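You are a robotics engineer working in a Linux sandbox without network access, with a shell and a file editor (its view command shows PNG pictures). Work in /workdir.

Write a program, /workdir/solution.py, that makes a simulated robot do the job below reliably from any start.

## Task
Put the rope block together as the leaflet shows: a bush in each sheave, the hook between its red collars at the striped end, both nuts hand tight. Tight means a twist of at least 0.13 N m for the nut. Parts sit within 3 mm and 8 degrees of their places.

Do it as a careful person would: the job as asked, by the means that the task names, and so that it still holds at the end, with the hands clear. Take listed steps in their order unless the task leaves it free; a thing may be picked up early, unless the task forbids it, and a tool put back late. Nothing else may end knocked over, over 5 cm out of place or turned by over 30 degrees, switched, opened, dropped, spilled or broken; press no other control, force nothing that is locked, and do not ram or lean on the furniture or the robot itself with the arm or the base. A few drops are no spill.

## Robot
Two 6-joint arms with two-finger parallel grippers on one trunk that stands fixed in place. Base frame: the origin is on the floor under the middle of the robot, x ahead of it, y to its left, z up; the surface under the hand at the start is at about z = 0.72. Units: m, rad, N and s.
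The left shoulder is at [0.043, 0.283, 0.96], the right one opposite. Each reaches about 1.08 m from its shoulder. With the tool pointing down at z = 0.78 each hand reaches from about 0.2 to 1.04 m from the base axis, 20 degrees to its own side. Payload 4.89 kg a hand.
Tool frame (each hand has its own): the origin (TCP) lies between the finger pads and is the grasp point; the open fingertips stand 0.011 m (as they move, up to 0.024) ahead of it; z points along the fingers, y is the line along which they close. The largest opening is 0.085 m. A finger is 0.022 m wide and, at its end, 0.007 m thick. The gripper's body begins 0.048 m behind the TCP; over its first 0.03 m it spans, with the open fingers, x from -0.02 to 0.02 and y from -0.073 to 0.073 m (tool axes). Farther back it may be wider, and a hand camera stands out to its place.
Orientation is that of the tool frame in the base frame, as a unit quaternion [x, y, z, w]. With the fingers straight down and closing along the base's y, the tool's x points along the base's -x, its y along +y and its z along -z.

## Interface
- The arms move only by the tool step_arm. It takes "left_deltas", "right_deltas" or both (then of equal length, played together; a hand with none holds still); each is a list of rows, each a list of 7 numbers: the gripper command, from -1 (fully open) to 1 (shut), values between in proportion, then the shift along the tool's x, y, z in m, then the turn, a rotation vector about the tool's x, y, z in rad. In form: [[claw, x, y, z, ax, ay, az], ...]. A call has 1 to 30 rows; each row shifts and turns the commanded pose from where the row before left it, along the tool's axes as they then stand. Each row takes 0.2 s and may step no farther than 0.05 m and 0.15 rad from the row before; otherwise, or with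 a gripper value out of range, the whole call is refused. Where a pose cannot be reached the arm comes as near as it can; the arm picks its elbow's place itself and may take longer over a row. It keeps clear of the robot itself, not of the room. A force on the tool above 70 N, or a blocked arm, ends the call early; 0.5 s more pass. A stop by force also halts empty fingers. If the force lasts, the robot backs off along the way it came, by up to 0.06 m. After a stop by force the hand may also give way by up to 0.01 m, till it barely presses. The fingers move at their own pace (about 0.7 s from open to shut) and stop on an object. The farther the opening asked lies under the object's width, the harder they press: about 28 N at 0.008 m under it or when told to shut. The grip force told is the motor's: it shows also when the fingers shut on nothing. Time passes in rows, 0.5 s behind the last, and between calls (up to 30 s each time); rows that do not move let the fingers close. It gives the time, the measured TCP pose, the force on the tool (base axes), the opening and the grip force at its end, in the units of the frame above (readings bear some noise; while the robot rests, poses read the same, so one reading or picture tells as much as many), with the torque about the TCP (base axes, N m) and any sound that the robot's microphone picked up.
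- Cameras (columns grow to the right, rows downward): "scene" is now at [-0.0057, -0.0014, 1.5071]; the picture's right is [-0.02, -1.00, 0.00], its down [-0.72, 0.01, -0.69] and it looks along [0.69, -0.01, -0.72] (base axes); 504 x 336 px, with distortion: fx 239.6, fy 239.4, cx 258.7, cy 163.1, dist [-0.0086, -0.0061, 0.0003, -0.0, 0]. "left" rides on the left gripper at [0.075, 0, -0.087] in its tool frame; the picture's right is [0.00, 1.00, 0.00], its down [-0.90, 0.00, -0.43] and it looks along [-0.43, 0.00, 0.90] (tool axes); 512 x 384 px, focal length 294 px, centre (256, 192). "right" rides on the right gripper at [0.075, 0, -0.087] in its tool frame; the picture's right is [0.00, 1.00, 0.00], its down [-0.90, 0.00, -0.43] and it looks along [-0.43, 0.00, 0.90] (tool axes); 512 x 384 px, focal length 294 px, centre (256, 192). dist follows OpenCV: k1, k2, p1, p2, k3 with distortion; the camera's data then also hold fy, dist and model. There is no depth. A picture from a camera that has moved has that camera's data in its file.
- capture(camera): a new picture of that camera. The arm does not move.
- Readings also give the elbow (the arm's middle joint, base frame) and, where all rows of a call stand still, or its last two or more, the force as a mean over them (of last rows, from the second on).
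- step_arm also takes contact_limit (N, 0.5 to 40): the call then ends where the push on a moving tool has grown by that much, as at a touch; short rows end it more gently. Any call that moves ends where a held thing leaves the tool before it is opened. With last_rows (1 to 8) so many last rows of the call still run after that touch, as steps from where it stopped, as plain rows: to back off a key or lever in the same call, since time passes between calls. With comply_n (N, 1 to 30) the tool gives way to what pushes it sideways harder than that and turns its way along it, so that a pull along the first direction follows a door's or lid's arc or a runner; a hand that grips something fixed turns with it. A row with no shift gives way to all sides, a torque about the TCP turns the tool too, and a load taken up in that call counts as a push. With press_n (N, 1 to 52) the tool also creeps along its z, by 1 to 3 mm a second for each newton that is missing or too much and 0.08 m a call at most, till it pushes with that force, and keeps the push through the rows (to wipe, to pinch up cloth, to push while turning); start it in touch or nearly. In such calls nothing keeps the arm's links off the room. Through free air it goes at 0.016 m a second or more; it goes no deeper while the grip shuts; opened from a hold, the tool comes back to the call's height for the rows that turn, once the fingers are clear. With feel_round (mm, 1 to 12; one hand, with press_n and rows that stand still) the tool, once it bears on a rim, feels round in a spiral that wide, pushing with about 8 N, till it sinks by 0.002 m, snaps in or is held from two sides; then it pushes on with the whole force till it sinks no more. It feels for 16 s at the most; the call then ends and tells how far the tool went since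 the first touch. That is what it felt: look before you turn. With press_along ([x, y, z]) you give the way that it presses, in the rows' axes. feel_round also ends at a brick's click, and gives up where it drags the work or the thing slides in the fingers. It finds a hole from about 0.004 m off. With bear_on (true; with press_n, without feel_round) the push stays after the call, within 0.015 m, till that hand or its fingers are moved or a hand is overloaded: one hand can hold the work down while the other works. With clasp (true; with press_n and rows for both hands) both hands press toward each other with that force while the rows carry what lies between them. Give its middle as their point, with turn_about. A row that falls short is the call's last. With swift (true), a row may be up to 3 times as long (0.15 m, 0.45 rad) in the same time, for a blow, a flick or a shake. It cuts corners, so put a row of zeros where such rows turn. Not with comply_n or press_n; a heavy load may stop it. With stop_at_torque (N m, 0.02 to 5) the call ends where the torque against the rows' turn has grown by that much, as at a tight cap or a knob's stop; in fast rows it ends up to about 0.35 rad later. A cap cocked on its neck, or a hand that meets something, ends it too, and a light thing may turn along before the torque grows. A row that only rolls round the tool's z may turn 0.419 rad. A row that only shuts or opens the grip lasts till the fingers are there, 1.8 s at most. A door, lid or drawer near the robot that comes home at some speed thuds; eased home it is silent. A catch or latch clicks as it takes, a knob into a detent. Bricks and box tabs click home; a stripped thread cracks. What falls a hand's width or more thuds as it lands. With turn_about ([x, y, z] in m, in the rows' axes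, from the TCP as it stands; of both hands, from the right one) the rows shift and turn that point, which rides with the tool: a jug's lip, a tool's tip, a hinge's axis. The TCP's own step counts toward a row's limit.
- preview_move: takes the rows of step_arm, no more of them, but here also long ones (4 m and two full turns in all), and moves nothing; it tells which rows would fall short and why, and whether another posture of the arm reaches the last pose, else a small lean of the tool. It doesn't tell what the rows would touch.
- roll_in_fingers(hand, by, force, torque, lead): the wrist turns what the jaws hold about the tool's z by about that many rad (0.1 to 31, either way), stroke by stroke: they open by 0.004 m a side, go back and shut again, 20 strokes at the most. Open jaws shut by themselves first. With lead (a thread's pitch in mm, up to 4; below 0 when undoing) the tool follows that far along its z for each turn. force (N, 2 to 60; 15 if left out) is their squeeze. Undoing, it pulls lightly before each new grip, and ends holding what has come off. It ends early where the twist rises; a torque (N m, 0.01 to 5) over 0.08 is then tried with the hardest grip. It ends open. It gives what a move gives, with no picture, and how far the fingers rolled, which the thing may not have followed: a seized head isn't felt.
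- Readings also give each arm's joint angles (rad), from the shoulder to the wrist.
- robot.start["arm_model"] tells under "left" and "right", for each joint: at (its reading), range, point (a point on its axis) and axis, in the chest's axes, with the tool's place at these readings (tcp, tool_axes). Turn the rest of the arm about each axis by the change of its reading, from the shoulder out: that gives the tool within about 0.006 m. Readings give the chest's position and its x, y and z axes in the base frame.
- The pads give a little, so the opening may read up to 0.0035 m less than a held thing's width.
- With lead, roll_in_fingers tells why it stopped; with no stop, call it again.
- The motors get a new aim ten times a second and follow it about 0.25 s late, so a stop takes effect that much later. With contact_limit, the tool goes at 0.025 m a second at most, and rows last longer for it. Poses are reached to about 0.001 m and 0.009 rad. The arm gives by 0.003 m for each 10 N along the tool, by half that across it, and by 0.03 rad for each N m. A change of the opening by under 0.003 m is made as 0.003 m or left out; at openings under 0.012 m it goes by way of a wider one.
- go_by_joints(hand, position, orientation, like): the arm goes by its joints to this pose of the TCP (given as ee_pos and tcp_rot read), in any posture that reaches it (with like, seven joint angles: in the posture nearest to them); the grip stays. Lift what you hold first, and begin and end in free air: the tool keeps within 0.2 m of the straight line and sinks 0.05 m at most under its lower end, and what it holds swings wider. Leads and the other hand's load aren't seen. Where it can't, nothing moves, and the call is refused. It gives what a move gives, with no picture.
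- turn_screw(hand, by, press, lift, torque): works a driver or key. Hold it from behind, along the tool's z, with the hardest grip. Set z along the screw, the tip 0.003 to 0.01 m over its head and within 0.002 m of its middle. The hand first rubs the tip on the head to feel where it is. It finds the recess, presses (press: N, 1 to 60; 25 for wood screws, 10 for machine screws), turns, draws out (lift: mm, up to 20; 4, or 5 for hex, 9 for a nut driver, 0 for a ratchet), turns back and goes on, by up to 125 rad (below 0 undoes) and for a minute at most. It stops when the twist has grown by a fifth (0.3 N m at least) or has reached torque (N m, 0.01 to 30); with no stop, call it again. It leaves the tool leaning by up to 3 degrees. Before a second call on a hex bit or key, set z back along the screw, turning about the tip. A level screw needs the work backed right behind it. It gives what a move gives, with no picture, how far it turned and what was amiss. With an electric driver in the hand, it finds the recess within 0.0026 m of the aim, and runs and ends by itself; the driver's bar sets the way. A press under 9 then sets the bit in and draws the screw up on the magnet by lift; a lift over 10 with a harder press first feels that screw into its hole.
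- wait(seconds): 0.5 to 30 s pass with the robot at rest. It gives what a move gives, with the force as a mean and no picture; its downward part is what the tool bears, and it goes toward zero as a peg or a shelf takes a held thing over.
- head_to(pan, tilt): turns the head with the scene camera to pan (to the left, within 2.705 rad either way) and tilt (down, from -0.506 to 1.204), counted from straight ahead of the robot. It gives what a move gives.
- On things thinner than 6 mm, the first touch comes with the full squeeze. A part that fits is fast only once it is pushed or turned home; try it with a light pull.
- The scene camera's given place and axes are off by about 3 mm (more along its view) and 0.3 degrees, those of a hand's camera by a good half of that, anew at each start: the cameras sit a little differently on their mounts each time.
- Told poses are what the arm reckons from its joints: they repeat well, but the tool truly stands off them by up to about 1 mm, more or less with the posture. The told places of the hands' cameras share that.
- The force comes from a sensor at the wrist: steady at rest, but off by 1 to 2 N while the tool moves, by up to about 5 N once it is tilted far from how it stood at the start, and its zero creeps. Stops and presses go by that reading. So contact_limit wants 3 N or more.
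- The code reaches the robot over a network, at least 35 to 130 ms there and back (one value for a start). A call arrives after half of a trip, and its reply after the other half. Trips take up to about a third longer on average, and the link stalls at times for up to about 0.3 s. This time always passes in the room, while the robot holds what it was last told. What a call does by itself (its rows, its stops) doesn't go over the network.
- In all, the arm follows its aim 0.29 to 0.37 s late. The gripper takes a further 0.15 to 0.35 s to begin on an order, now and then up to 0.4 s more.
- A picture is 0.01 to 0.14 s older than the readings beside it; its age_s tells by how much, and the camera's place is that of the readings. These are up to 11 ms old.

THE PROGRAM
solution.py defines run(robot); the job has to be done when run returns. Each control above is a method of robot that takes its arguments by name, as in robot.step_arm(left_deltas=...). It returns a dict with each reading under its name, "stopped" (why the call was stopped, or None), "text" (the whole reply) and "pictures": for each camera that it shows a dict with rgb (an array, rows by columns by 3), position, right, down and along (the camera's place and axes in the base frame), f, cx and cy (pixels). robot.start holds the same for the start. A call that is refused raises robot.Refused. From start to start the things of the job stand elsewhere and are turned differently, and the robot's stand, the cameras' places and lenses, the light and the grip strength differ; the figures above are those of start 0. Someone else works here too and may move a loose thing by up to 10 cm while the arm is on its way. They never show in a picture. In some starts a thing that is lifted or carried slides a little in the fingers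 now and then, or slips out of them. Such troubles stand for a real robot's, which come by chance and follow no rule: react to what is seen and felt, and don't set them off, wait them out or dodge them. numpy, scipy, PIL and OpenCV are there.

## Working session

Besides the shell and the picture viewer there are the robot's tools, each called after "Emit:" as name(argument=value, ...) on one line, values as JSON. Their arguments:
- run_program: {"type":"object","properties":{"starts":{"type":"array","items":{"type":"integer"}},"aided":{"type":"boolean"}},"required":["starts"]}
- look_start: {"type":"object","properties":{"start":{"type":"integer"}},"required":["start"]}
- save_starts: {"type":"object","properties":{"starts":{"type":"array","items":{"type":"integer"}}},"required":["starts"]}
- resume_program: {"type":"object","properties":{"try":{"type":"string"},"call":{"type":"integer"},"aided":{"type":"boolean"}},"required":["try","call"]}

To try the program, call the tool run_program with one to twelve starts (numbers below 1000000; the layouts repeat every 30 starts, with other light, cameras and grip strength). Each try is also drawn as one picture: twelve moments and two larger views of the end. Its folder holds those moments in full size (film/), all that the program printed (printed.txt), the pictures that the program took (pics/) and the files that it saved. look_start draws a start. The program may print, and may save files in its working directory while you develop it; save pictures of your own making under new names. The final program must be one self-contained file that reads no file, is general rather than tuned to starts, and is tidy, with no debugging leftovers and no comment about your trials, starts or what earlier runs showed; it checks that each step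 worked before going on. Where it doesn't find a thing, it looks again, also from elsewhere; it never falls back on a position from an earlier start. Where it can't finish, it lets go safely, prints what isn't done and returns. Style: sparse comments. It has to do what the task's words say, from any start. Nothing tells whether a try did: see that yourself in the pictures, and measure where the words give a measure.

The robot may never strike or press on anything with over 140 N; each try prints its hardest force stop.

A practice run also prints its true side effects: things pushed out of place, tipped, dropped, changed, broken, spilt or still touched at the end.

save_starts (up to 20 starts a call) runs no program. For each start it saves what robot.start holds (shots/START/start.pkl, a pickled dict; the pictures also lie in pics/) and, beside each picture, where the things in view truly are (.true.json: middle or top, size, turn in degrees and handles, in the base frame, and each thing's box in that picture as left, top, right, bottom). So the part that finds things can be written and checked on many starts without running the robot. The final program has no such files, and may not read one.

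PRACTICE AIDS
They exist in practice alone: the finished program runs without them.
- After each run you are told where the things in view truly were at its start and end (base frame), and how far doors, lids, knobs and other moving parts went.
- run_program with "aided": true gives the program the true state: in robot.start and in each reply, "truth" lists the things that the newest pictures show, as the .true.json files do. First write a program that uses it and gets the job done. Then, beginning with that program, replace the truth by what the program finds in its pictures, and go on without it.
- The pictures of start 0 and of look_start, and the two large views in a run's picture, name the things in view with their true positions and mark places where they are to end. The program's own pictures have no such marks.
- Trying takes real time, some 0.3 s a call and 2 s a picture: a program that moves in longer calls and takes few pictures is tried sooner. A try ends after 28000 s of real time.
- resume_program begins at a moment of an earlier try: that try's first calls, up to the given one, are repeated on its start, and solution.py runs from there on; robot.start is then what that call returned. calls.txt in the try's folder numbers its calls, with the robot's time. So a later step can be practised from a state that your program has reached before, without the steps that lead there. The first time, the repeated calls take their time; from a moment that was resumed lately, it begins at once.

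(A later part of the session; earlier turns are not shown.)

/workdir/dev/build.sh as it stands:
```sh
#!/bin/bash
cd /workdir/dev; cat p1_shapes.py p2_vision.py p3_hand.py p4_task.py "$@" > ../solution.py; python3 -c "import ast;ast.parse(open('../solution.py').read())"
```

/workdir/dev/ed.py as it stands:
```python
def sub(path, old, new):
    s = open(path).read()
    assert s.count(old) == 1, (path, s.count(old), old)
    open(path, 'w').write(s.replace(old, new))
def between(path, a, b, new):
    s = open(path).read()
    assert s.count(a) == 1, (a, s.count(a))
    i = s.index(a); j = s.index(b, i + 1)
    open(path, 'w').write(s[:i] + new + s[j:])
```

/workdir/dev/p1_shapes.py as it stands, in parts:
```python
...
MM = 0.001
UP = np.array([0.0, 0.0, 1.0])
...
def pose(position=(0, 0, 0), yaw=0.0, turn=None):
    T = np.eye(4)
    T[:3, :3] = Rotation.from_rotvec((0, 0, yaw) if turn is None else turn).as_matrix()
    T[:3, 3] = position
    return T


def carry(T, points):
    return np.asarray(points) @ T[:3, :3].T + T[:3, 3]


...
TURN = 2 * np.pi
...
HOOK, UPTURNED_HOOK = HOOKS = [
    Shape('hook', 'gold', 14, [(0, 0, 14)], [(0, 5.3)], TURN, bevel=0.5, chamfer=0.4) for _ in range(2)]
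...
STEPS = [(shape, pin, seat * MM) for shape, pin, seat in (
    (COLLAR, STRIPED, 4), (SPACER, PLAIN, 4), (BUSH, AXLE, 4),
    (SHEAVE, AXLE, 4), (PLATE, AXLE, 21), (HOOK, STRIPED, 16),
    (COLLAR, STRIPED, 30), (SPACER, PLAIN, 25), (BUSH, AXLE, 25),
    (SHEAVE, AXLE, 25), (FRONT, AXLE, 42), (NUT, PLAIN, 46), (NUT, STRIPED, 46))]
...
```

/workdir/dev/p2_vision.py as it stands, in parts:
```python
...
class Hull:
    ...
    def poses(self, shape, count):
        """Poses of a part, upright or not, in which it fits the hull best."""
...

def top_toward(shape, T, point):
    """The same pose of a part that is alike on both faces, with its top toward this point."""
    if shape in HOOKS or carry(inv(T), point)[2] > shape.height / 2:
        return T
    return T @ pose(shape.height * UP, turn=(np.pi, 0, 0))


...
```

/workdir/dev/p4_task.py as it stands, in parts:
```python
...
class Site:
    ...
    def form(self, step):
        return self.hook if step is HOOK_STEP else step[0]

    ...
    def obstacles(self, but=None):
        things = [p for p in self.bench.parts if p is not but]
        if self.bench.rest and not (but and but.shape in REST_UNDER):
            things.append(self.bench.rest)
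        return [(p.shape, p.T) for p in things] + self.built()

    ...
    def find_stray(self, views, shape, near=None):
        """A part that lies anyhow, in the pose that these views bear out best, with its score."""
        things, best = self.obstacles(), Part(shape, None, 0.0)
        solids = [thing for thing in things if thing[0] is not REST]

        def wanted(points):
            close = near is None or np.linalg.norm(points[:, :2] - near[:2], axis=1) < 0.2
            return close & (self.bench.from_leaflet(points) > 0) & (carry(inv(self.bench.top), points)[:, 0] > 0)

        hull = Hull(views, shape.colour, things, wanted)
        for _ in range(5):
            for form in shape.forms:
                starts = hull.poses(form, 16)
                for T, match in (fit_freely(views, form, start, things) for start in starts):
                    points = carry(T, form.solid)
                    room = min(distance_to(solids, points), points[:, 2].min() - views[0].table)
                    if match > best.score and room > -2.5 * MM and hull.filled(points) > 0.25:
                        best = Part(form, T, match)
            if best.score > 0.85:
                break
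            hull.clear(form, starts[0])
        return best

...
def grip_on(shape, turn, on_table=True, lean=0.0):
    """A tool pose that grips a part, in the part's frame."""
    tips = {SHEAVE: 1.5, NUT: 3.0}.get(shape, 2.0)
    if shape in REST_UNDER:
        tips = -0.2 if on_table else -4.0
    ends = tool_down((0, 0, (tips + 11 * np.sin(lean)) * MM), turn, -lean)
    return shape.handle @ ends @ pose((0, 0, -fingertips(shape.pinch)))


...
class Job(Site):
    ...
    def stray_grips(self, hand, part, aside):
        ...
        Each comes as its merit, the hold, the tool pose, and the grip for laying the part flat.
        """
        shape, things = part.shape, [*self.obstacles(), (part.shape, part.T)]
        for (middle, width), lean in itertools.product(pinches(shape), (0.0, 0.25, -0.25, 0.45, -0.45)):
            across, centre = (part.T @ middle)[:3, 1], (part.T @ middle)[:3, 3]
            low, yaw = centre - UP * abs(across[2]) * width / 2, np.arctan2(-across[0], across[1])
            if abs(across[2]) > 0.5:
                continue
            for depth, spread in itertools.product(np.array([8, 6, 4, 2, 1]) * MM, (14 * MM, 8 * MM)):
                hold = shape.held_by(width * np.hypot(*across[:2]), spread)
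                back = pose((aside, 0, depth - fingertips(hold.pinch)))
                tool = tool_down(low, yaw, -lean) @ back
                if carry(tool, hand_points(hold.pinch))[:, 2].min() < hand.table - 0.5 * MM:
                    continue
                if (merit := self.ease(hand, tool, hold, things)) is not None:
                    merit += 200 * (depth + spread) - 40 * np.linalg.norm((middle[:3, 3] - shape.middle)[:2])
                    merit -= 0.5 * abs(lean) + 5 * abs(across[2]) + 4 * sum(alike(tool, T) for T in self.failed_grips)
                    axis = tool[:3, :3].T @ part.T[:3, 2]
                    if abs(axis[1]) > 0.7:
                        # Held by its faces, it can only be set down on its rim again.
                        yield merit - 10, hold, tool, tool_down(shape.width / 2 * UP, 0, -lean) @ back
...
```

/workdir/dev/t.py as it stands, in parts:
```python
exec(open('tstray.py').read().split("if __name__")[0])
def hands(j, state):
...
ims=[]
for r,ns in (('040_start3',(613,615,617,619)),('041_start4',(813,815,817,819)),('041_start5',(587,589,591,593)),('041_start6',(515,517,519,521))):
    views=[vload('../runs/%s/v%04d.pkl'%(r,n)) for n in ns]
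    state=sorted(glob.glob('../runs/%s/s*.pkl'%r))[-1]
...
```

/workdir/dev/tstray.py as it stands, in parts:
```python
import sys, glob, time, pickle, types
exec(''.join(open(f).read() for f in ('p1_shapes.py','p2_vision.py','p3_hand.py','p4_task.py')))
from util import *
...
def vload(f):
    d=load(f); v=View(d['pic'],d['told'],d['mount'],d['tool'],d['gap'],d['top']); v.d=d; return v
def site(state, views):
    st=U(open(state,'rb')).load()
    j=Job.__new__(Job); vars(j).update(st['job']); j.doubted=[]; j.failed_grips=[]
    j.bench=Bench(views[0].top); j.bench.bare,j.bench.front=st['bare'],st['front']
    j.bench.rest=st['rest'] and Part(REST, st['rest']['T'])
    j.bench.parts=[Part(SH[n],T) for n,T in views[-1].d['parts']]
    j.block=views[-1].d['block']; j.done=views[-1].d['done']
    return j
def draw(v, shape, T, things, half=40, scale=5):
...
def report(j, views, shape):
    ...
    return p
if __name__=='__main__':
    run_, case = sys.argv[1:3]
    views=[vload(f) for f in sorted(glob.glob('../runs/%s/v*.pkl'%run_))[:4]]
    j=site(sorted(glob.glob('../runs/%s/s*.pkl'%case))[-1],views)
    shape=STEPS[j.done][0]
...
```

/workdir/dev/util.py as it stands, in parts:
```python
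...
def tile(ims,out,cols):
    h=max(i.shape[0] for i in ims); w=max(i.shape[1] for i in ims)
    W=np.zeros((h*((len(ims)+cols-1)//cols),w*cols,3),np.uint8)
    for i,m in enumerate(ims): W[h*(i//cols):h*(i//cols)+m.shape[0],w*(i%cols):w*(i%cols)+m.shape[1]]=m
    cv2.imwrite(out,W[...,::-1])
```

Emit:
run_program(starts=[5,6,7,8], aided=true)

```text
start 5: the program ran to its end; ended at 2654 s after 1160 calls; force stops 0; side effects: none; picture: runs/042_start5/film.png
truly, at the start (base frame, m): back cheek middle [0.669, 0.004, 0.75], turned 117.0 degrees; middle plate middle [0.726, 0.173, 0.736], turned -88.0 degrees; front cheek middle [0.826, 0.157, 0.736], turned -88.0 degrees; sheave middle [0.75, 0.304, 0.728], turned -107.0 degrees; bronze bush middle [0.713, -0.175, 0.728], turned -105.0 degrees; long spacer middle [0.858, 0.042, 0.728], turned 164.0 degrees; hook collar middle [0.843, -0.011, 0.726], turned -78.0 degrees; sheave middle [0.666, 0.321, 0.728], turned -82.0 degrees; bronze bush middle [0.569, -0.205, 0.728], turned -118.0 degrees; long spacer middle [0.884, -0.169, 0.728], turned 80.0 degrees; hook collar middle [0.65, -0.151, 0.726], turned -116.0 degrees; hook middle [0.8, -0.155, 0.727], turned -110.0 degrees; nut middle [0.682, -0.296, 0.725], turned -118.0 degrees; nut middle [0.751, -0.251, 0.725], turned -128.0 degrees; plate rest middle [0.776, 0.164, 0.727], turned -88.0 degrees
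truly, at the end (base frame, m): back cheek middle [0.669, 0.005, 0.75], turned 114.0 degrees; middle plate middle [0.68, -0.018, 0.743], turned 115.0 degrees; front cheek middle [0.67, 0.005, 0.764], turned 114.0 degrees; sheave middle [0.673, -0.002, 0.753], turned 60.0 degrees; sheave middle [0.672, -0.002, 0.732], turned -148.0 degrees; hook collar middle [0.646, 0.058, 0.73], turned 167.0 degrees; hook middle [0.627, 0.096, 0.743], turned 114.0 degrees; nut middle [0.693, -0.048, 0.771], turned -34.0 degrees; nut middle [0.645, 0.058, 0.771], turned -84.0 degrees; stove leg middle [0.677, 0.845, 0.808], turned -90.0 degrees
[54] Looking again: the collar slipped out of the fingers.
[101] Looking again: the spacer slipped out of the fingers.
[128] lay_flat spacer tilt 2 True
[165] Looking again: the bush slipped out of the fingers.
[208] Looking again: the sheave slipped out of the fingers.
[250] Looking again: the middle plate slipped out of the fingers.
[265] Looking again: the middle plate is not between the fingers.
[291] lay_flat middle plate tilt 0 True
[331] Looking again: the hook slipped out of the fingers.
[375] Looking again: the collar slipped out of the fingers.
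[392] Looking again: there is no room for this grip on the collar.
[416] lay_flat collar tilt 14 True
[454] Looking again: the spacer slipped out of the fingers.
[511] lay_flat spacer tilt 88 True
[514] Looking again: the spacer is not where it was.
[565] lay_flat spacer tilt 84 True
[571] Looking again: the spacer is not where it was.
[601] lay_flat spacer tilt 64 True
[606] Looking again: the spacer is not where it was.
[634] lay_flat spacer tilt 63 True
[637] Looking again: the spacer is not where it was.
[688] lay_flat spacer tilt 66 True
[697] Looking again: the spacer is not where it was.
[727] lay_flat spacer tilt 65 True
[729] Looking again: the spacer is not where it was.
[754] lay_flat spacer tilt 87 True
[790] Looking again: the bush slipped out of the fingers.
[834] Looking again: the sheave slipped out of the fingers.
[876] Looking again: the front cheek slipped out of the fingers.
[905] lay_flat front cheek tilt 0 True
[946]    ['heard: thud']
[948] Looking again: the nut slipped out of the fingers.
[1016] Looking again: the nut slipped out of the fingers.
[1053] lay_flat nut tilt 1 True
The rope block is put together and both nuts are hand tight.
[1160] END done 13

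start 6: the program ran to its end; ended at 2117 s after 845 calls; force stops 0; side effects: none; picture: runs/042_start6/film.png
truly, at the start (base frame, m): back cheek middle [0.647, -0.047, 0.75], turned 12.0 degrees; middle plate middle [0.724, 0.211, 0.736], turned -110.0 degrees; front cheek middle [0.811, 0.159, 0.736], turned -110.0 degrees; sheave middle [0.627, 0.067, 0.728], turned 73.0 degrees; bronze bush middle [0.57, -0.195, 0.728], turned -82.0 degrees; long spacer middle [0.64, -0.396, 0.728], turned 19.0 degrees; hook collar middle [0.636, -0.169, 0.726], turned -67.0 degrees; sheave middle [0.607, 0.186, 0.728], turned -158.0 degrees; bronze bush middle [0.736, -0.303, 0.728], turned -89.0 degrees; long spacer middle [0.803, -0.143, 0.728], turned -126.0 degrees; hook collar middle [0.696, -0.273, 0.726], turned -80.0 degrees; hook middle [0.822, -0.258, 0.727], turned -87.0 degrees; nut middle [0.667, -0.233, 0.725], turned -91.0 degrees; nut middle [0.714, -0.386, 0.725], turned 129.0 degrees; plate rest middle [0.767, 0.184, 0.727], turned -110.0 degrees
truly, at the end (base frame, m): back cheek middle [0.647, -0.046, 0.75], turned 13.0 degrees; middle plate middle [0.623, -0.052, 0.743], turned 13.0 degrees; front cheek middle [0.811, 0.159, 0.736], turned -110.0 degrees; sheave middle [0.618, 0.156, 0.728], turned 18.0 degrees; long spacer middle [0.685, 0.125, 0.728], turned 56.0 degrees; hook collar middle [0.679, -0.01, 0.726], turned -109.0 degrees; bronze bush middle [0.691, -0.13, 0.728], turned -95.0 degrees; hook collar middle [0.703, -0.034, 0.73], turned -69.0 degrees; hook middle [0.622, 0.027, 0.741], turned -2.0 degrees; nut middle [0.667, -0.233, 0.725], turned -91.0 degrees; nut middle [0.714, -0.386, 0.725], turned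 129.0 degrees; stove leg middle [0.677, 0.745, 0.808], turned -90.0 degrees; pan ring middle [0.785, 0.595, 0.724], turned -90.0 degrees; leg holder middle [0.735, 0.73, 0.738], turned -90.0 degrees
king again: the spacer slipped out of the fingers.
[147] Looking again: the bush slipped out of the fingers.
[188] Looking again: the spacer is not where it was.
[206] Looking again: the sheave slipped out of the fingers.
[223] Looking again: the sheave is not where it was.
[250] lay_flat spacer tilt 89 True
[257] Looking again: the right hand met something on its way down.
[285] lay_flat sheave tilt 5 True
[325] Looking again: the middle plate slipped out of the fingers.
[353] [353] lay_flat middle plate tilt 16 the middle plate slipped out of the fingers
Looking again: the middle plate slipped out of the fingers.
[380] [380] lay_flat middle plate tilt 17 the middle plate is not between the fingers
Looking again: the middle plate is not between the fingers.
[417] [417] lay_flat middle plate tilt 0 the middle plate is not between the fingers
Looking again: the middle plate is not between the fingers.
[463] lay_flat middle plate tilt 0 True
[473] Looking again: the middle plate slipped out of the fingers.
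[506] Looking again: the middle plate is not where it was.
[535] lay_flat middle plate tilt 0 True
[578] Looking again: the hook slipped out of the fingers.
[619] lay_flat hook tilt 90 False
[619] Looking again: the hook is out of reach.
[629] lay_flat hook tilt 90 False
[629] Looking again: the hook is out of reach.
[639] lay_flat hook tilt 90 False
[682] lay_flat hook tilt 90 False
[682] Looking again: the hook is out of reach.
[692] lay_flat hook tilt 90 False
[692] Looking again: the hook is out of reach.
[746] lay_flat hook tilt 90 False
[746] Looking again: the hook is out of reach.
[756] lay_flat hook tilt 90 False
[756] Looking again: the hook is out of reach.
[766] lay_flat hook tilt 90 False
[766] Looking again: the hook is out of reach.
[776] lay_flat hook tilt 90 False
[776] Looking again: the hook is out of reach.
[786] lay_flat hook tilt 90 False
[786] Looking again: the hook is out of reach.
[814] lay_flat hook tilt 90 False
[814] Looking again: the hook is out of reach.
[824] lay_flat hook tilt 90 False
[824] Looking again: the hook is out of reach.
[834] lay_flat hook tilt 90 False
[834] Looking again: the hook is out of reach.
[844] lay_flat hook tilt 90 False
[844] Stopped: the hook is out of reach. Not done: putting on the hook, putting on the collar, putting on the spacer, putting on the bush, putting on the sheave, putting on the front cheek, putting on the nut, putting on the nut, tightening a nut, tightening a nut.
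[845] END done 5

start 7: the program ran to its end; ended at 2203 s after 976 calls; force stops 0; side effects: none; picture: runs/042_start7/film.png
truly, at the start (base frame, m): back cheek middle [0.732, -0.003, 0.75], turned -92.0 degrees; middle plate middle [0.712, 0.274, 0.736], turned -82.0 degrees; front cheek middle [0.814, 0.268, 0.736], turned -82.0 degrees; sheave middle [0.67, 0.144, 0.728], turned 19.0 degrees; bronze bush middle [0.712, -0.183, 0.728], turned -76.0 degrees; long spacer middle [0.669, -0.107, 0.728], turned -50.0 degrees; hook collar middle [0.838, -0.079, 0.726], turned -116.0 degrees; sheave middle [0.608, 0.309, 0.728], turned -80.0 degrees; bronze bush middle [0.583, -0.27, 0.728], turned -67.0 degrees; long spacer middle [0.613, -0.007, 0.728], turned -102.0 degrees; hook collar middle [0.694, -0.27, 0.726], turned -76.0 degrees; hook middle [0.811, -0.194, 0.727], turned -100.0 degrees; nut middle [0.628, -0.242, 0.725], turned -94.0 degrees; nut middle [0.698, -0.35, 0.725], turned -123.0 degrees; plate rest middle [0.763, 0.27, 0.727], turned -82.0 degrees; leaflet middle [1.026, -0.076, 0.853], turned -103.0 degrees
truly, at the end (base frame, m): back cheek middle [0.731, -0.003, 0.75], turned -93.0 degrees; middle plate middle [0.732, 0.023, 0.743], turned -93.0 degrees; front cheek middle [0.731, -0.002, 0.764], turned -92.0 degrees; sheave middle [0.732, 0.005, 0.732], turned -28.0 degrees; sheave middle [0.732, 0.005, 0.753], turned -14.0 degrees; hook collar middle [0.729, -0.06, 0.73], turned 10.0 degrees; hook middle [0.724, -0.103, 0.743], turned -94.0 degrees; nut middle [0.729, -0.06, 0.771], turned 148.0 degrees; stove leg middle [0.677, 0.795, 0.808], turned -90.0 degrees; pan ring middle [0.785, 0.645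, 0.724], turned -90.0 degrees; plate rest middle [0.763, 0.27, 0.727], turned -82.0 degrees
[51]    ['heard: thud']
[53] Looking again: the collar slipped out of the fingers.
[96] Looking again: the spacer slipped out of the fingers.
[151] Looking again: the bush slipped out of the fingers.
[196] Looking again: the sheave slipped out of the fingers.
[212] Looking again: the sheave is not where it was.
[253] Looking again: the middle plate slipped out of the fingers.
[269] Looking again: the middle plate slipped out of the fingers.
[283] Looking again: the middle plate is not between the fingers.
[310] lay_flat middle plate tilt 1 True
[349] Looking again: the hook slipped out of the fingers.
[393] Looking again: the collar slipped out of the fingers.
[426] Looking again: the spacer is not where it was.
[473] Looking again: the spacer is not where it was.
[517] lay_flat spacer tilt 87 True
[529] Looking again: the spacer slipped out of the fingers.
[570] Looking again: the bush slipped out of the fingers.
[629] lay_flat sheave tilt 0 True
[643] Looking again: the sheave slipped out of the fingers.
[670] lay_flat sheave tilt 30 True
[708]    ['heard: thud']
[710] Looking again: the front cheek slipped out of the fingers.
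[738] lay_flat front cheek tilt 1 True
[775]    ['heard: thud']
[777] Looking again: the nut slipped out of the fingers.
[844]    ['heard: thud']
[846] Looking again: the nut slipped out of the fingers.
The rope block is put together and both nuts are hand tight.
[976] END done 13

start 8: the program ran to its end; ended at 2418 s after 1069 calls; force stops 0; side effects: none; picture: runs/042_start8/film.png
truly, at the start (base frame, m): back cheek middle [0.631, -0.02, 0.75], turned -115.0 degrees; middle plate middle [0.755, 0.18, 0.736], turned -89.0 degrees; front cheek middle [0.856, 0.162, 0.736], turned -89.0 degrees; sheave middle [0.594, 0.169, 0.728], turned -70.0 degrees; bronze bush middle [0.667, -0.193, 0.728], turned -61.0 degrees; long spacer middle [0.745, -0.389, 0.728], turned -140.0 degrees; hook collar middle [0.745, -0.1, 0.726], turned -63.0 degrees; sheave middle [0.672, 0.296, 0.728], turned -90.0 degrees; bronze bush middle [0.738, -0.287, 0.728], turned -57.0 degrees; long spacer middle [0.788, -0.012, 0.728], turned -65.0 degrees; hook collar middle [0.698, -0.145, 0.726], turned 156.0 degrees; hook middle [0.831, -0.255, 0.727], turned -102.0 degrees; nut middle [0.621, -0.347, 0.725], turned -29.0 degrees; nut middle [0.742, -0.225, 0.725], turned -54.0 degrees; plate rest middle [0.806, 0.17, 0.727], turned -89.0 degrees
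truly, at the end (base frame, m): back cheek middle [0.633, -0.023, 0.75], turned -120.0 degrees; middle plate middle [0.645, -0.001, 0.743], turned -120.0 degrees; front cheek middle [0.632, -0.023, 0.764], turned -120.0 degrees; sheave middle [0.636, -0.016, 0.753], turned 60.0 degrees; hook collar middle [0.604, -0.073, 0.73], turned -11.0 degrees; sheave middle [0.637, -0.016, 0.732], turned -30.0 degrees; hook middle [0.581, -0.109, 0.743], turned -120.0 degrees; nut middle [0.603, -0.073, 0.771], turned 157.0 degrees; nut middle [0.662, 0.027, 0.771], turned 34.0 degrees; stove leg middle [0.677, 0.795, 0.808], turned -90.0 degrees; stove leg middle [0.732, 0.795, 0.808], turned -90.0 degrees; pan ring middle [0.785, 0.645, 0.724], turned -90.0 degrees
[46] Looking again: the collar is not where it was.
[60]    ['heard: thud']
[62] Looking again: the collar slipped out of the fingers.
[103]    ['heard: thud']
[105] Looking again: the spacer slipped out of the fingers.
[132] lay_flat spacer tilt 87 True
[142] Looking again: the spacer is not where it was.
[173] lay_flat spacer tilt 65 True
[183] Looking again: the spacer is not where it was.
[213] lay_flat spacer tilt 89 True
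[250]    ['heard: thud']
[252] Looking again: the bush slipped out of the fingers.
[297] Looking again: the sheave slipped out of the fingers.
[350] Looking again: the middle plate slipped out of the fingers.
[368] [368] lay_flat middle plate tilt 0 the middle plate is not between the fingers
Looking again: the middle plate is not between the fingers.
[414] lay_flat middle plate tilt 0 True
[453] Looking again: the hook slipped out of the fingers.
[478] lay_flat hook tilt 16 True
[520] Looking again: the collar slipped out of the fingers.
[546] lay_flat collar tilt 14 True
[596]    ['heard: thud']
[598] Looking again: the spacer slipped out of the fingers.
[656] Looking again: the bush slipped out of the fingers.
[683] lay_flat bush tilt 1 True
[724] Looking again: the sheave slipped out of the fingers.
[750] lay_flat sheave tilt 0 True
[788]    ['heard: thud']
[790] Looking again: the front cheek slipped out of the fingers.
[818] lay_flat front cheek tilt 0 True
[863]    ['heard: thud']
[865] Looking again: the nut slipped out of the fingers.
[933]    ['heard: thud']
[935] Looking again: the nut slipped out of the fingers.
[962] lay_flat nut tilt 0 True
The rope block is put together and both nuts are hand tight.
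[1069] END done 13
```

```bash
cd /workdir/runs && awk -F'[][ ]' '$2>=454 && $2<=760' 042_start5/log.txt | grep -E "stray|put_down|refit|TROUBLE" | cut -c1-175 | head -40; echo; awk -F'[][ ]' '$2>=250 && $2<=291' 042_start5/log.txt | grep -vE "survey|block" | cut -c1-175; echo;  awk -F'[][ ]' '$2>=350 && $2<=414' 042_start8/log.txt | grep -vE "survey|block" | cut -c1-175
```

```text
[454 830s] TROUBLE the spacer slipped out of the fingers
[467 863s] stray spacer score 0.58 at [773.3   9.9 747.9] tilt 79 ('err', array([-2.7, -0.1,  3.9]), 'tilt', 0) [461, 463, 465, 467] cpu 11
[487 914s] stray spacer score 0.61 at [774.4   9.5 743.2] tilt 90 ('err', array([-1.6, -0.5, -0.8]), 'tilt', 0) [472, 474, 476, 478, 481, 483, 485, 487] cpu 15
[496 953s] stray spacer score 0.64 at [775.8  10.  744.4] tilt 88 ('err', array([-0.2, -0. ,  0.4]), 'tilt', 0) [490, 492, 494, 496] cpu 11
[502 983s] put_down right spacer [591.  14. 720.] tool lean 0.45 -> 0.70 gap 0.018
[514 1011s] TROUBLE the spacer is not where it was
[514 1011s]   refit spacer m0.35 s1.00 c0.99 at [595.1  20.9 719.2] 0.0 err [-0.9  1.9 -1.3] tilt 90
[535 1048s] stray spacer score 0.64 at [594.2  20.4 733.9] tilt 71 ('err', array([-1.8,  1.4,  4.9]), 'tilt', 90) [520, 522, 524, 526, 529, 531, 533, 535] cpu 15
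[552 1100s] stray spacer score 0.61 at [596.1  19.7 726.8] tilt 84 ('err', array([ 0.1,  0.7, -2.2]), 'tilt', 90) [546, 548, 550, 552] cpu 11
[556 1124s] put_down left spacer [590. -46. 719.] tool lean 0.45 -> 0.70 gap 0.0168
[567 1144s]   refit spacer m0.57 s1.00 c0.98 at [588.8 -44.4 719.2] 0.0 err [-3.2  1.6 -1.3] tilt 90
[571 1150s] TROUBLE the spacer is not where it was
[571 1150s]   refit spacer m0.47 s1.00 c0.70 at [591.4 -45.7 719.2] 0.0 err [-0.6  0.3 -1.3] tilt 90
[586 1179s] stray spacer score 0.62 at [590.4 -44.9 731.6] tilt 64 ('err', array([-1.6,  1.1,  2.6]), 'tilt', 90) [580, 582, 584, 586] cpu 11
[592 1207s] put_down left spacer [ 619. -106.  719.] tool lean 0.45 -> 0.45 gap 0.0168
[603 1226s]   refit spacer m0.60 s1.00 c0.99 at [ 620.9 -107.5  719.2] -0.0 err [-2.1  1.5 -1.3] tilt 90
[606 1232s] TROUBLE the spacer is not where it was
[606 1232s]   refit spacer m0.45 s1.00 c0.70 at [ 622.9 -108.7  719.2] 0.0 err [-0.1  0.3 -1.3] tilt 90
[621 1259s] stray spacer score 0.62 at [ 622.  -107.9  730.4] tilt 63 ('err', array([-1. ,  1.1,  1.4]), 'tilt', 90) [615, 617, 619, 621] cpu 10
[625 1279s] put_down right spacer [591.  14. 720.] tool lean 0.45 -> 0.65 gap 0.0172
[637 1308s] TROUBLE the spacer is not where it was
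[637 1308s]   refit spacer m0.47 s1.00 c0.96 at [587.9  13.3 719.2] 0.0 err [-2.1 -0.7 -1.3] tilt 90
[658 1349s] stray spacer score 0.54 at [750.8  10.6 743.9] tilt 41 ('err', array([56.8, 57.6, 11.9]), 'tilt', 0) [643, 645, 647, 649, 652, 654, 656, 658] cpu 15
[675 1407s] stray spacer score 0.62 at [589.1  14.  731.5] tilt 66 ('err', array([-0.9, -0. ,  2.5]), 'tilt', 90) [669, 671, 673, 675] cpu 10
[679 1432s] put_down left spacer [590. -46. 719.] tool lean 0.45 -> 0.70 gap 0.0172
[690 1454s]   refit spacer m0.59 s1.00 c0.99 at [586.2 -43.5 719.2] 0.0 err [-2.8  1.5 -1.3] tilt 90
[693 1460s]   refit spacer m0.50 s1.00 c0.70 at [588.6 -45.1 719.2] 0.0 err [-0.4 -0.1 -1.3] tilt 90
[697 1464s] TROUBLE the spacer is not where it was
[697 1464s]   refit spacer m0.15 s0.51 c0.66 at [585.4 -50.3 719.2] -0.0 err [-3.6 -4.3 -1.3] tilt 90
[713 1495s] stray spacer score 0.63 at [587.4 -44.4 731.2] tilt 65 ('err', array([-1.6,  1.6,  2.2]), 'tilt', 90) [707, 709, 711, 713] cpu 10
[718 1521s] put_down left spacer [591.  14. 719.] tool lean 0.45 -> 0.45 gap 0.0168
[729 1542s] TROUBLE the spacer is not where it was
[729 1542s]   refit spacer m0.46 s1.00 c0.99 at [593.6  13.6 719.2] 0.0 err [-2.4  1.6 -1.3] tilt 90
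[741 1563s] stray spacer score 0.85 at [596.3  12.9 726.3] tilt 87 ('err', array([ 0.3,  0.9, -2.7]), 'tilt', 90) [735, 737, 739, 741] cpu 3
[745 1579s] put_down left spacer [590. -46. 719.] tool lean 0.45 -> 0.70 gap 0.018
[756 1601s]   refit spacer m0.93 s1.00 c0.99 at [594.7 -48.4 719.2] 0.0 err [-0.3  0.6 -0.3] tilt 0
[759 1607s]   refit spacer m0.92 s1.00 c0.99 at [594.8 -48.5 719.2] 0.0 err [-0.2  0.5 -0.3] tilt 0

[250 434s] DROPPED middle plate row 21 at [612.1 -60.3 834.2]
[250 434s] TROUBLE the middle plate slipped out of the fingers
[254 439s] step 4 middle plate landed [([-35, 80, 3], 0)] known 1 of 1
[254 439s] === step 4 middle plate
[256 442s]   on_pin NO middle plate m0.27 s0.86 c0.58 at [673.   -1.2 739.7] 117.7 err [64.9 53.7 19.5] tilt 0 dyaw 7.7 off [ 0.45 -1.71 -0.19] tilt 0.6 swing 0.7
[256 442s] carry_off ['middle plate']
[256 442s] take middle plate right [609. -54. 719.] twist 89 spare 0.263
[259 450s]   refit middle plate m1.00 s1.00 c1.00 at [609.4 -54.  720. ] 110.4 err [-0.7  0.   0. ] tilt 0 dyaw 0.4
[261 455s]   lower False left -0.6 xy [ 0.16 -0.  ] [-0.5, 0.5, 0.4]
[262 455s]   refit middle plate m1.00 s1.00 c1.00 at [609.8 -54.  720.2] 110.5 err [-0.2  0.1  0.2] tilt 0 dyaw 0.5
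[264 458s]   lower False left -0.0 xy [-0.39 -0.23] [-0.9, 0.3, 0.3]
[265 460s] TROUBLE the middle plate is not between the fingers
[265 460s]   gap 0.0552
[267 464s] === step 4 middle plate
[270 470s]   on_pin NO middle plate m0.27 s0.85 c0.59 at [671.6  -3.1 741. ] 115.5 err [61.9 50.5 21.2] tilt 0 dyaw 5.5 off [-0.3   0.86  0.34] tilt 0.7 swing -1.5
[270 470s] carry_off ['middle plate']
[270 470s] rescue middle plate [610. -54. 720.] True
[278 485s] stray middle plate score 0.99 at [616.5 -69.2 722. ] tilt 0 ('err', array([-0.5, -0.2, -0. ]), 'tilt', 0) [272, 274, 276, 278] cpu 8
[281 502s]   lower False left 0.5 xy [-0.01 -0.35] [0.0, 0.3, 0.5]
[282 504s] put_down right middle plate [ 625. -188.  720.] tool lean 0.00 -> 0.00 gap 0.0652
[285 513s]   lower False left -0.1 xy [0.13 0.07] [0.1, 0.4, -1.1]
[286 515s]   lower False left 1.1 xy [0.33 0.17] [-0.1, 0.8, 2.4]
[291 521s] lay_flat middle plate tilt 0 True
[291 521s] take middle plate right [ 625. -188.  720.] twist 37 spare 0.304

[350 678s] DROPPED middle plate row 7 at [554.1   0.1 834.5]
[350 678s] TROUBLE the middle plate slipped out of the fingers
[354 683s] step 4 middle plate landed [([21, -81, 2], 0)] known 0 of 1
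[354 683s] rescue middle plate [554.   0. 834.] False
[362 700s] stray middle plate score 0.89 at [555.3   4.2 722. ] tilt 0 ('err', array([0.3, 0.2, 0. ]), 'tilt', 0) [356, 358, 360, 362] cpu 6
[367 721s]   lower False left 1.3 xy [ 0.07 -0.01] [-0.4, -0.1, 0.4]
[368 723s] TROUBLE the middle plate is not between the fingers
[368 723s] lay_flat middle plate tilt 0 the middle plate is not between the fingers
[373 729s] === step 4 middle plate
[375 732s]   on_pin NO middle plate m0.28 s0.85 c0.60 at [637.7 -15.8 740.2] -119.1 err [89.  -2.  20.5] tilt 0 dyaw 6.9 off [-0.56  1.09  0.04] tilt 0.8 swing -1.1
[393 765s] stray middle plate score 0.94 at [556.5   1.1 722.6] tilt 1 ('err', array([-0.5,  0.1,  0.6]), 'tilt', 0) [378, 380, 382, 384, 387, 389, 391, 393] cpu 12
[393 765s] rescue middle plate [546. -13. 721.] False
[401 792s] stray middle plate score 0.93 at [556.8   1.3 721.6] tilt 0 ('err', array([-0.2,  0.3, -0.4]), 'tilt', 0) [395, 397, 399, 401] cpu 7
[404 808s]   lower False left 0.1 xy [ 0.23 -0.07] [-0.6, -0.5, -0.1]
[405 811s] put_down right middle plate [612. 110. 720.] tool lean 0.00 -> 0.00 gap 0.0656
[408 819s]   lower False left 0.5 xy [ 0.12 -0.05] [-0.6, -0.9, -1.1]
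[409 821s]   lower False left 1.2 xy [0.42 0.15] [-0.8, -0.9, -0.2]
[414 827s] lay_flat middle plate tilt 0 True
[414 827s] take middle plate right [613. 111. 719.] twist -15 spare 0.144
```

```bash
cd /workdir/dev && cat > /tmp/e.py <<'E'
from ed import *
sub('p4_task.py','tips = -0.2 if on_table else -4.0','tips = -1.2 if on_table else -4.0')
sub('p4_task.py','np.array([8, 6, 4, 2, 1]) * MM','np.array([8, 6, 4, 3, 2, 1]) * MM')
sub('p4_task.py','min() < hand.table - 0.5 * MM:','min() < hand.table - 1.3 * MM:')
sub('p4_task.py','''                starts = hull.poses(form, 16)
''','''                starts = hull.poses(form, 16)
                if form.period < TURN:
                    starts = starts[:8] + ways_to_lie(form, starts[0])
''')
sub('p2_vision.py','''def top_toward(''','''def ways_to_lie(shape, T):
    """The poses of a round part or nut, flat or on its rim, with its middle where it is at T."""
    half = shape.height / 2 * UP
    flat = [(yaw, 0) for yaw in np.arange(0, shape.period - 0.01, TURN / 24)] or [(0, 0)]
    on_rim = [(yaw, TURN / 4) for yaw in np.arange(12) * TURN / 24]
    return [pose(carry(T, half), yaw) @ pose(turn=(0, tilt, 0)) @ pose(-half) for yaw, tilt in flat + on_rim]


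def top_toward(''')
E
PYTHONPATH=. python3 /tmp/e.py
cat > t2.py <<'E'
exec(open('tstray.py').read().split("if __name__")[0])
ims=[]
for r,ns in (('042_start5',(490,492,494,496)),('042_start5',(546,548,550,552)),('042_start5',(580,582,584,586)),('042_start5',(615,617,619,621)),('042_start5',(669,671,673,675)),('042_start5',(707,709,711,713)),('041_start6',(499,501,503,505))):
    views=[vload('../runs/%s/v%04d.pkl'%(r,n)) for n in ns]
    state=[s for s in sorted(glob.glob('../runs/%s/s*.pkl'%r)) if int(s[-8:-4])<=ns[0]][-1]
    j=site(state,views); shape=STEPS[j.done][0]; j.hook=HOOK
    j.bench.parts=[p for p in j.bench.parts if p.shape not in shape.forms]
    p=report(j,views,shape)
    ims+=[draw(v,p.shape,p.T,j.obstacles(),25,8) for v in views]
tile(ims[:12],'a.png',4)
E
python3 t2.py
```

```text
 spacer       score 0.68 tilt 1 at [775.99  11.23 740.49] ('err', array([-0.01,  1.23, -3.51]), 'tilt', 0) 13s filled 0.00
 spacer       score 0.80 tilt 85 at [595.9   19.87 727.95] ('err', array([-0.1 ,  0.87, -1.05]), 'tilt', 90) 13s filled 0.00
 spacer       score 0.80 tilt 89 at [591.18 -46.16 728.63] ('err', array([-0.82, -0.16, -0.37]), 'tilt', 90) 12s filled 0.00
 spacer       score 0.82 tilt 88 at [ 622.74 -109.34  728.18] ('err', array([-0.26, -0.34, -0.82]), 'tilt', 90) 12s filled 0.00
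 spacer       score 0.79 tilt 90 at [589.68  14.99 727.19] ('err', array([-0.32,  0.99, -1.81]), 'tilt', 90) 12s filled 0.00
 spacer       score 0.82 tilt 89 at [588.33 -45.59 727.73] ('err', array([-0.67,  0.41, -1.27]), 'tilt', 90) 12s filled 0.00
 spacer       score 0.81 tilt 86 at [635.77 -95.19 728.39] ('err', array([-0.23, -0.19, -0.61]), 'tilt', 90) 12s filled 0.00
```

```bash
cd /workdir/dev && for i in 1_shapes 2_vision 3_hand 4_task; do cp p$i.py old/p${i}_v043.py; done; ./build.sh dbg.py
```

```text
(no output)
```

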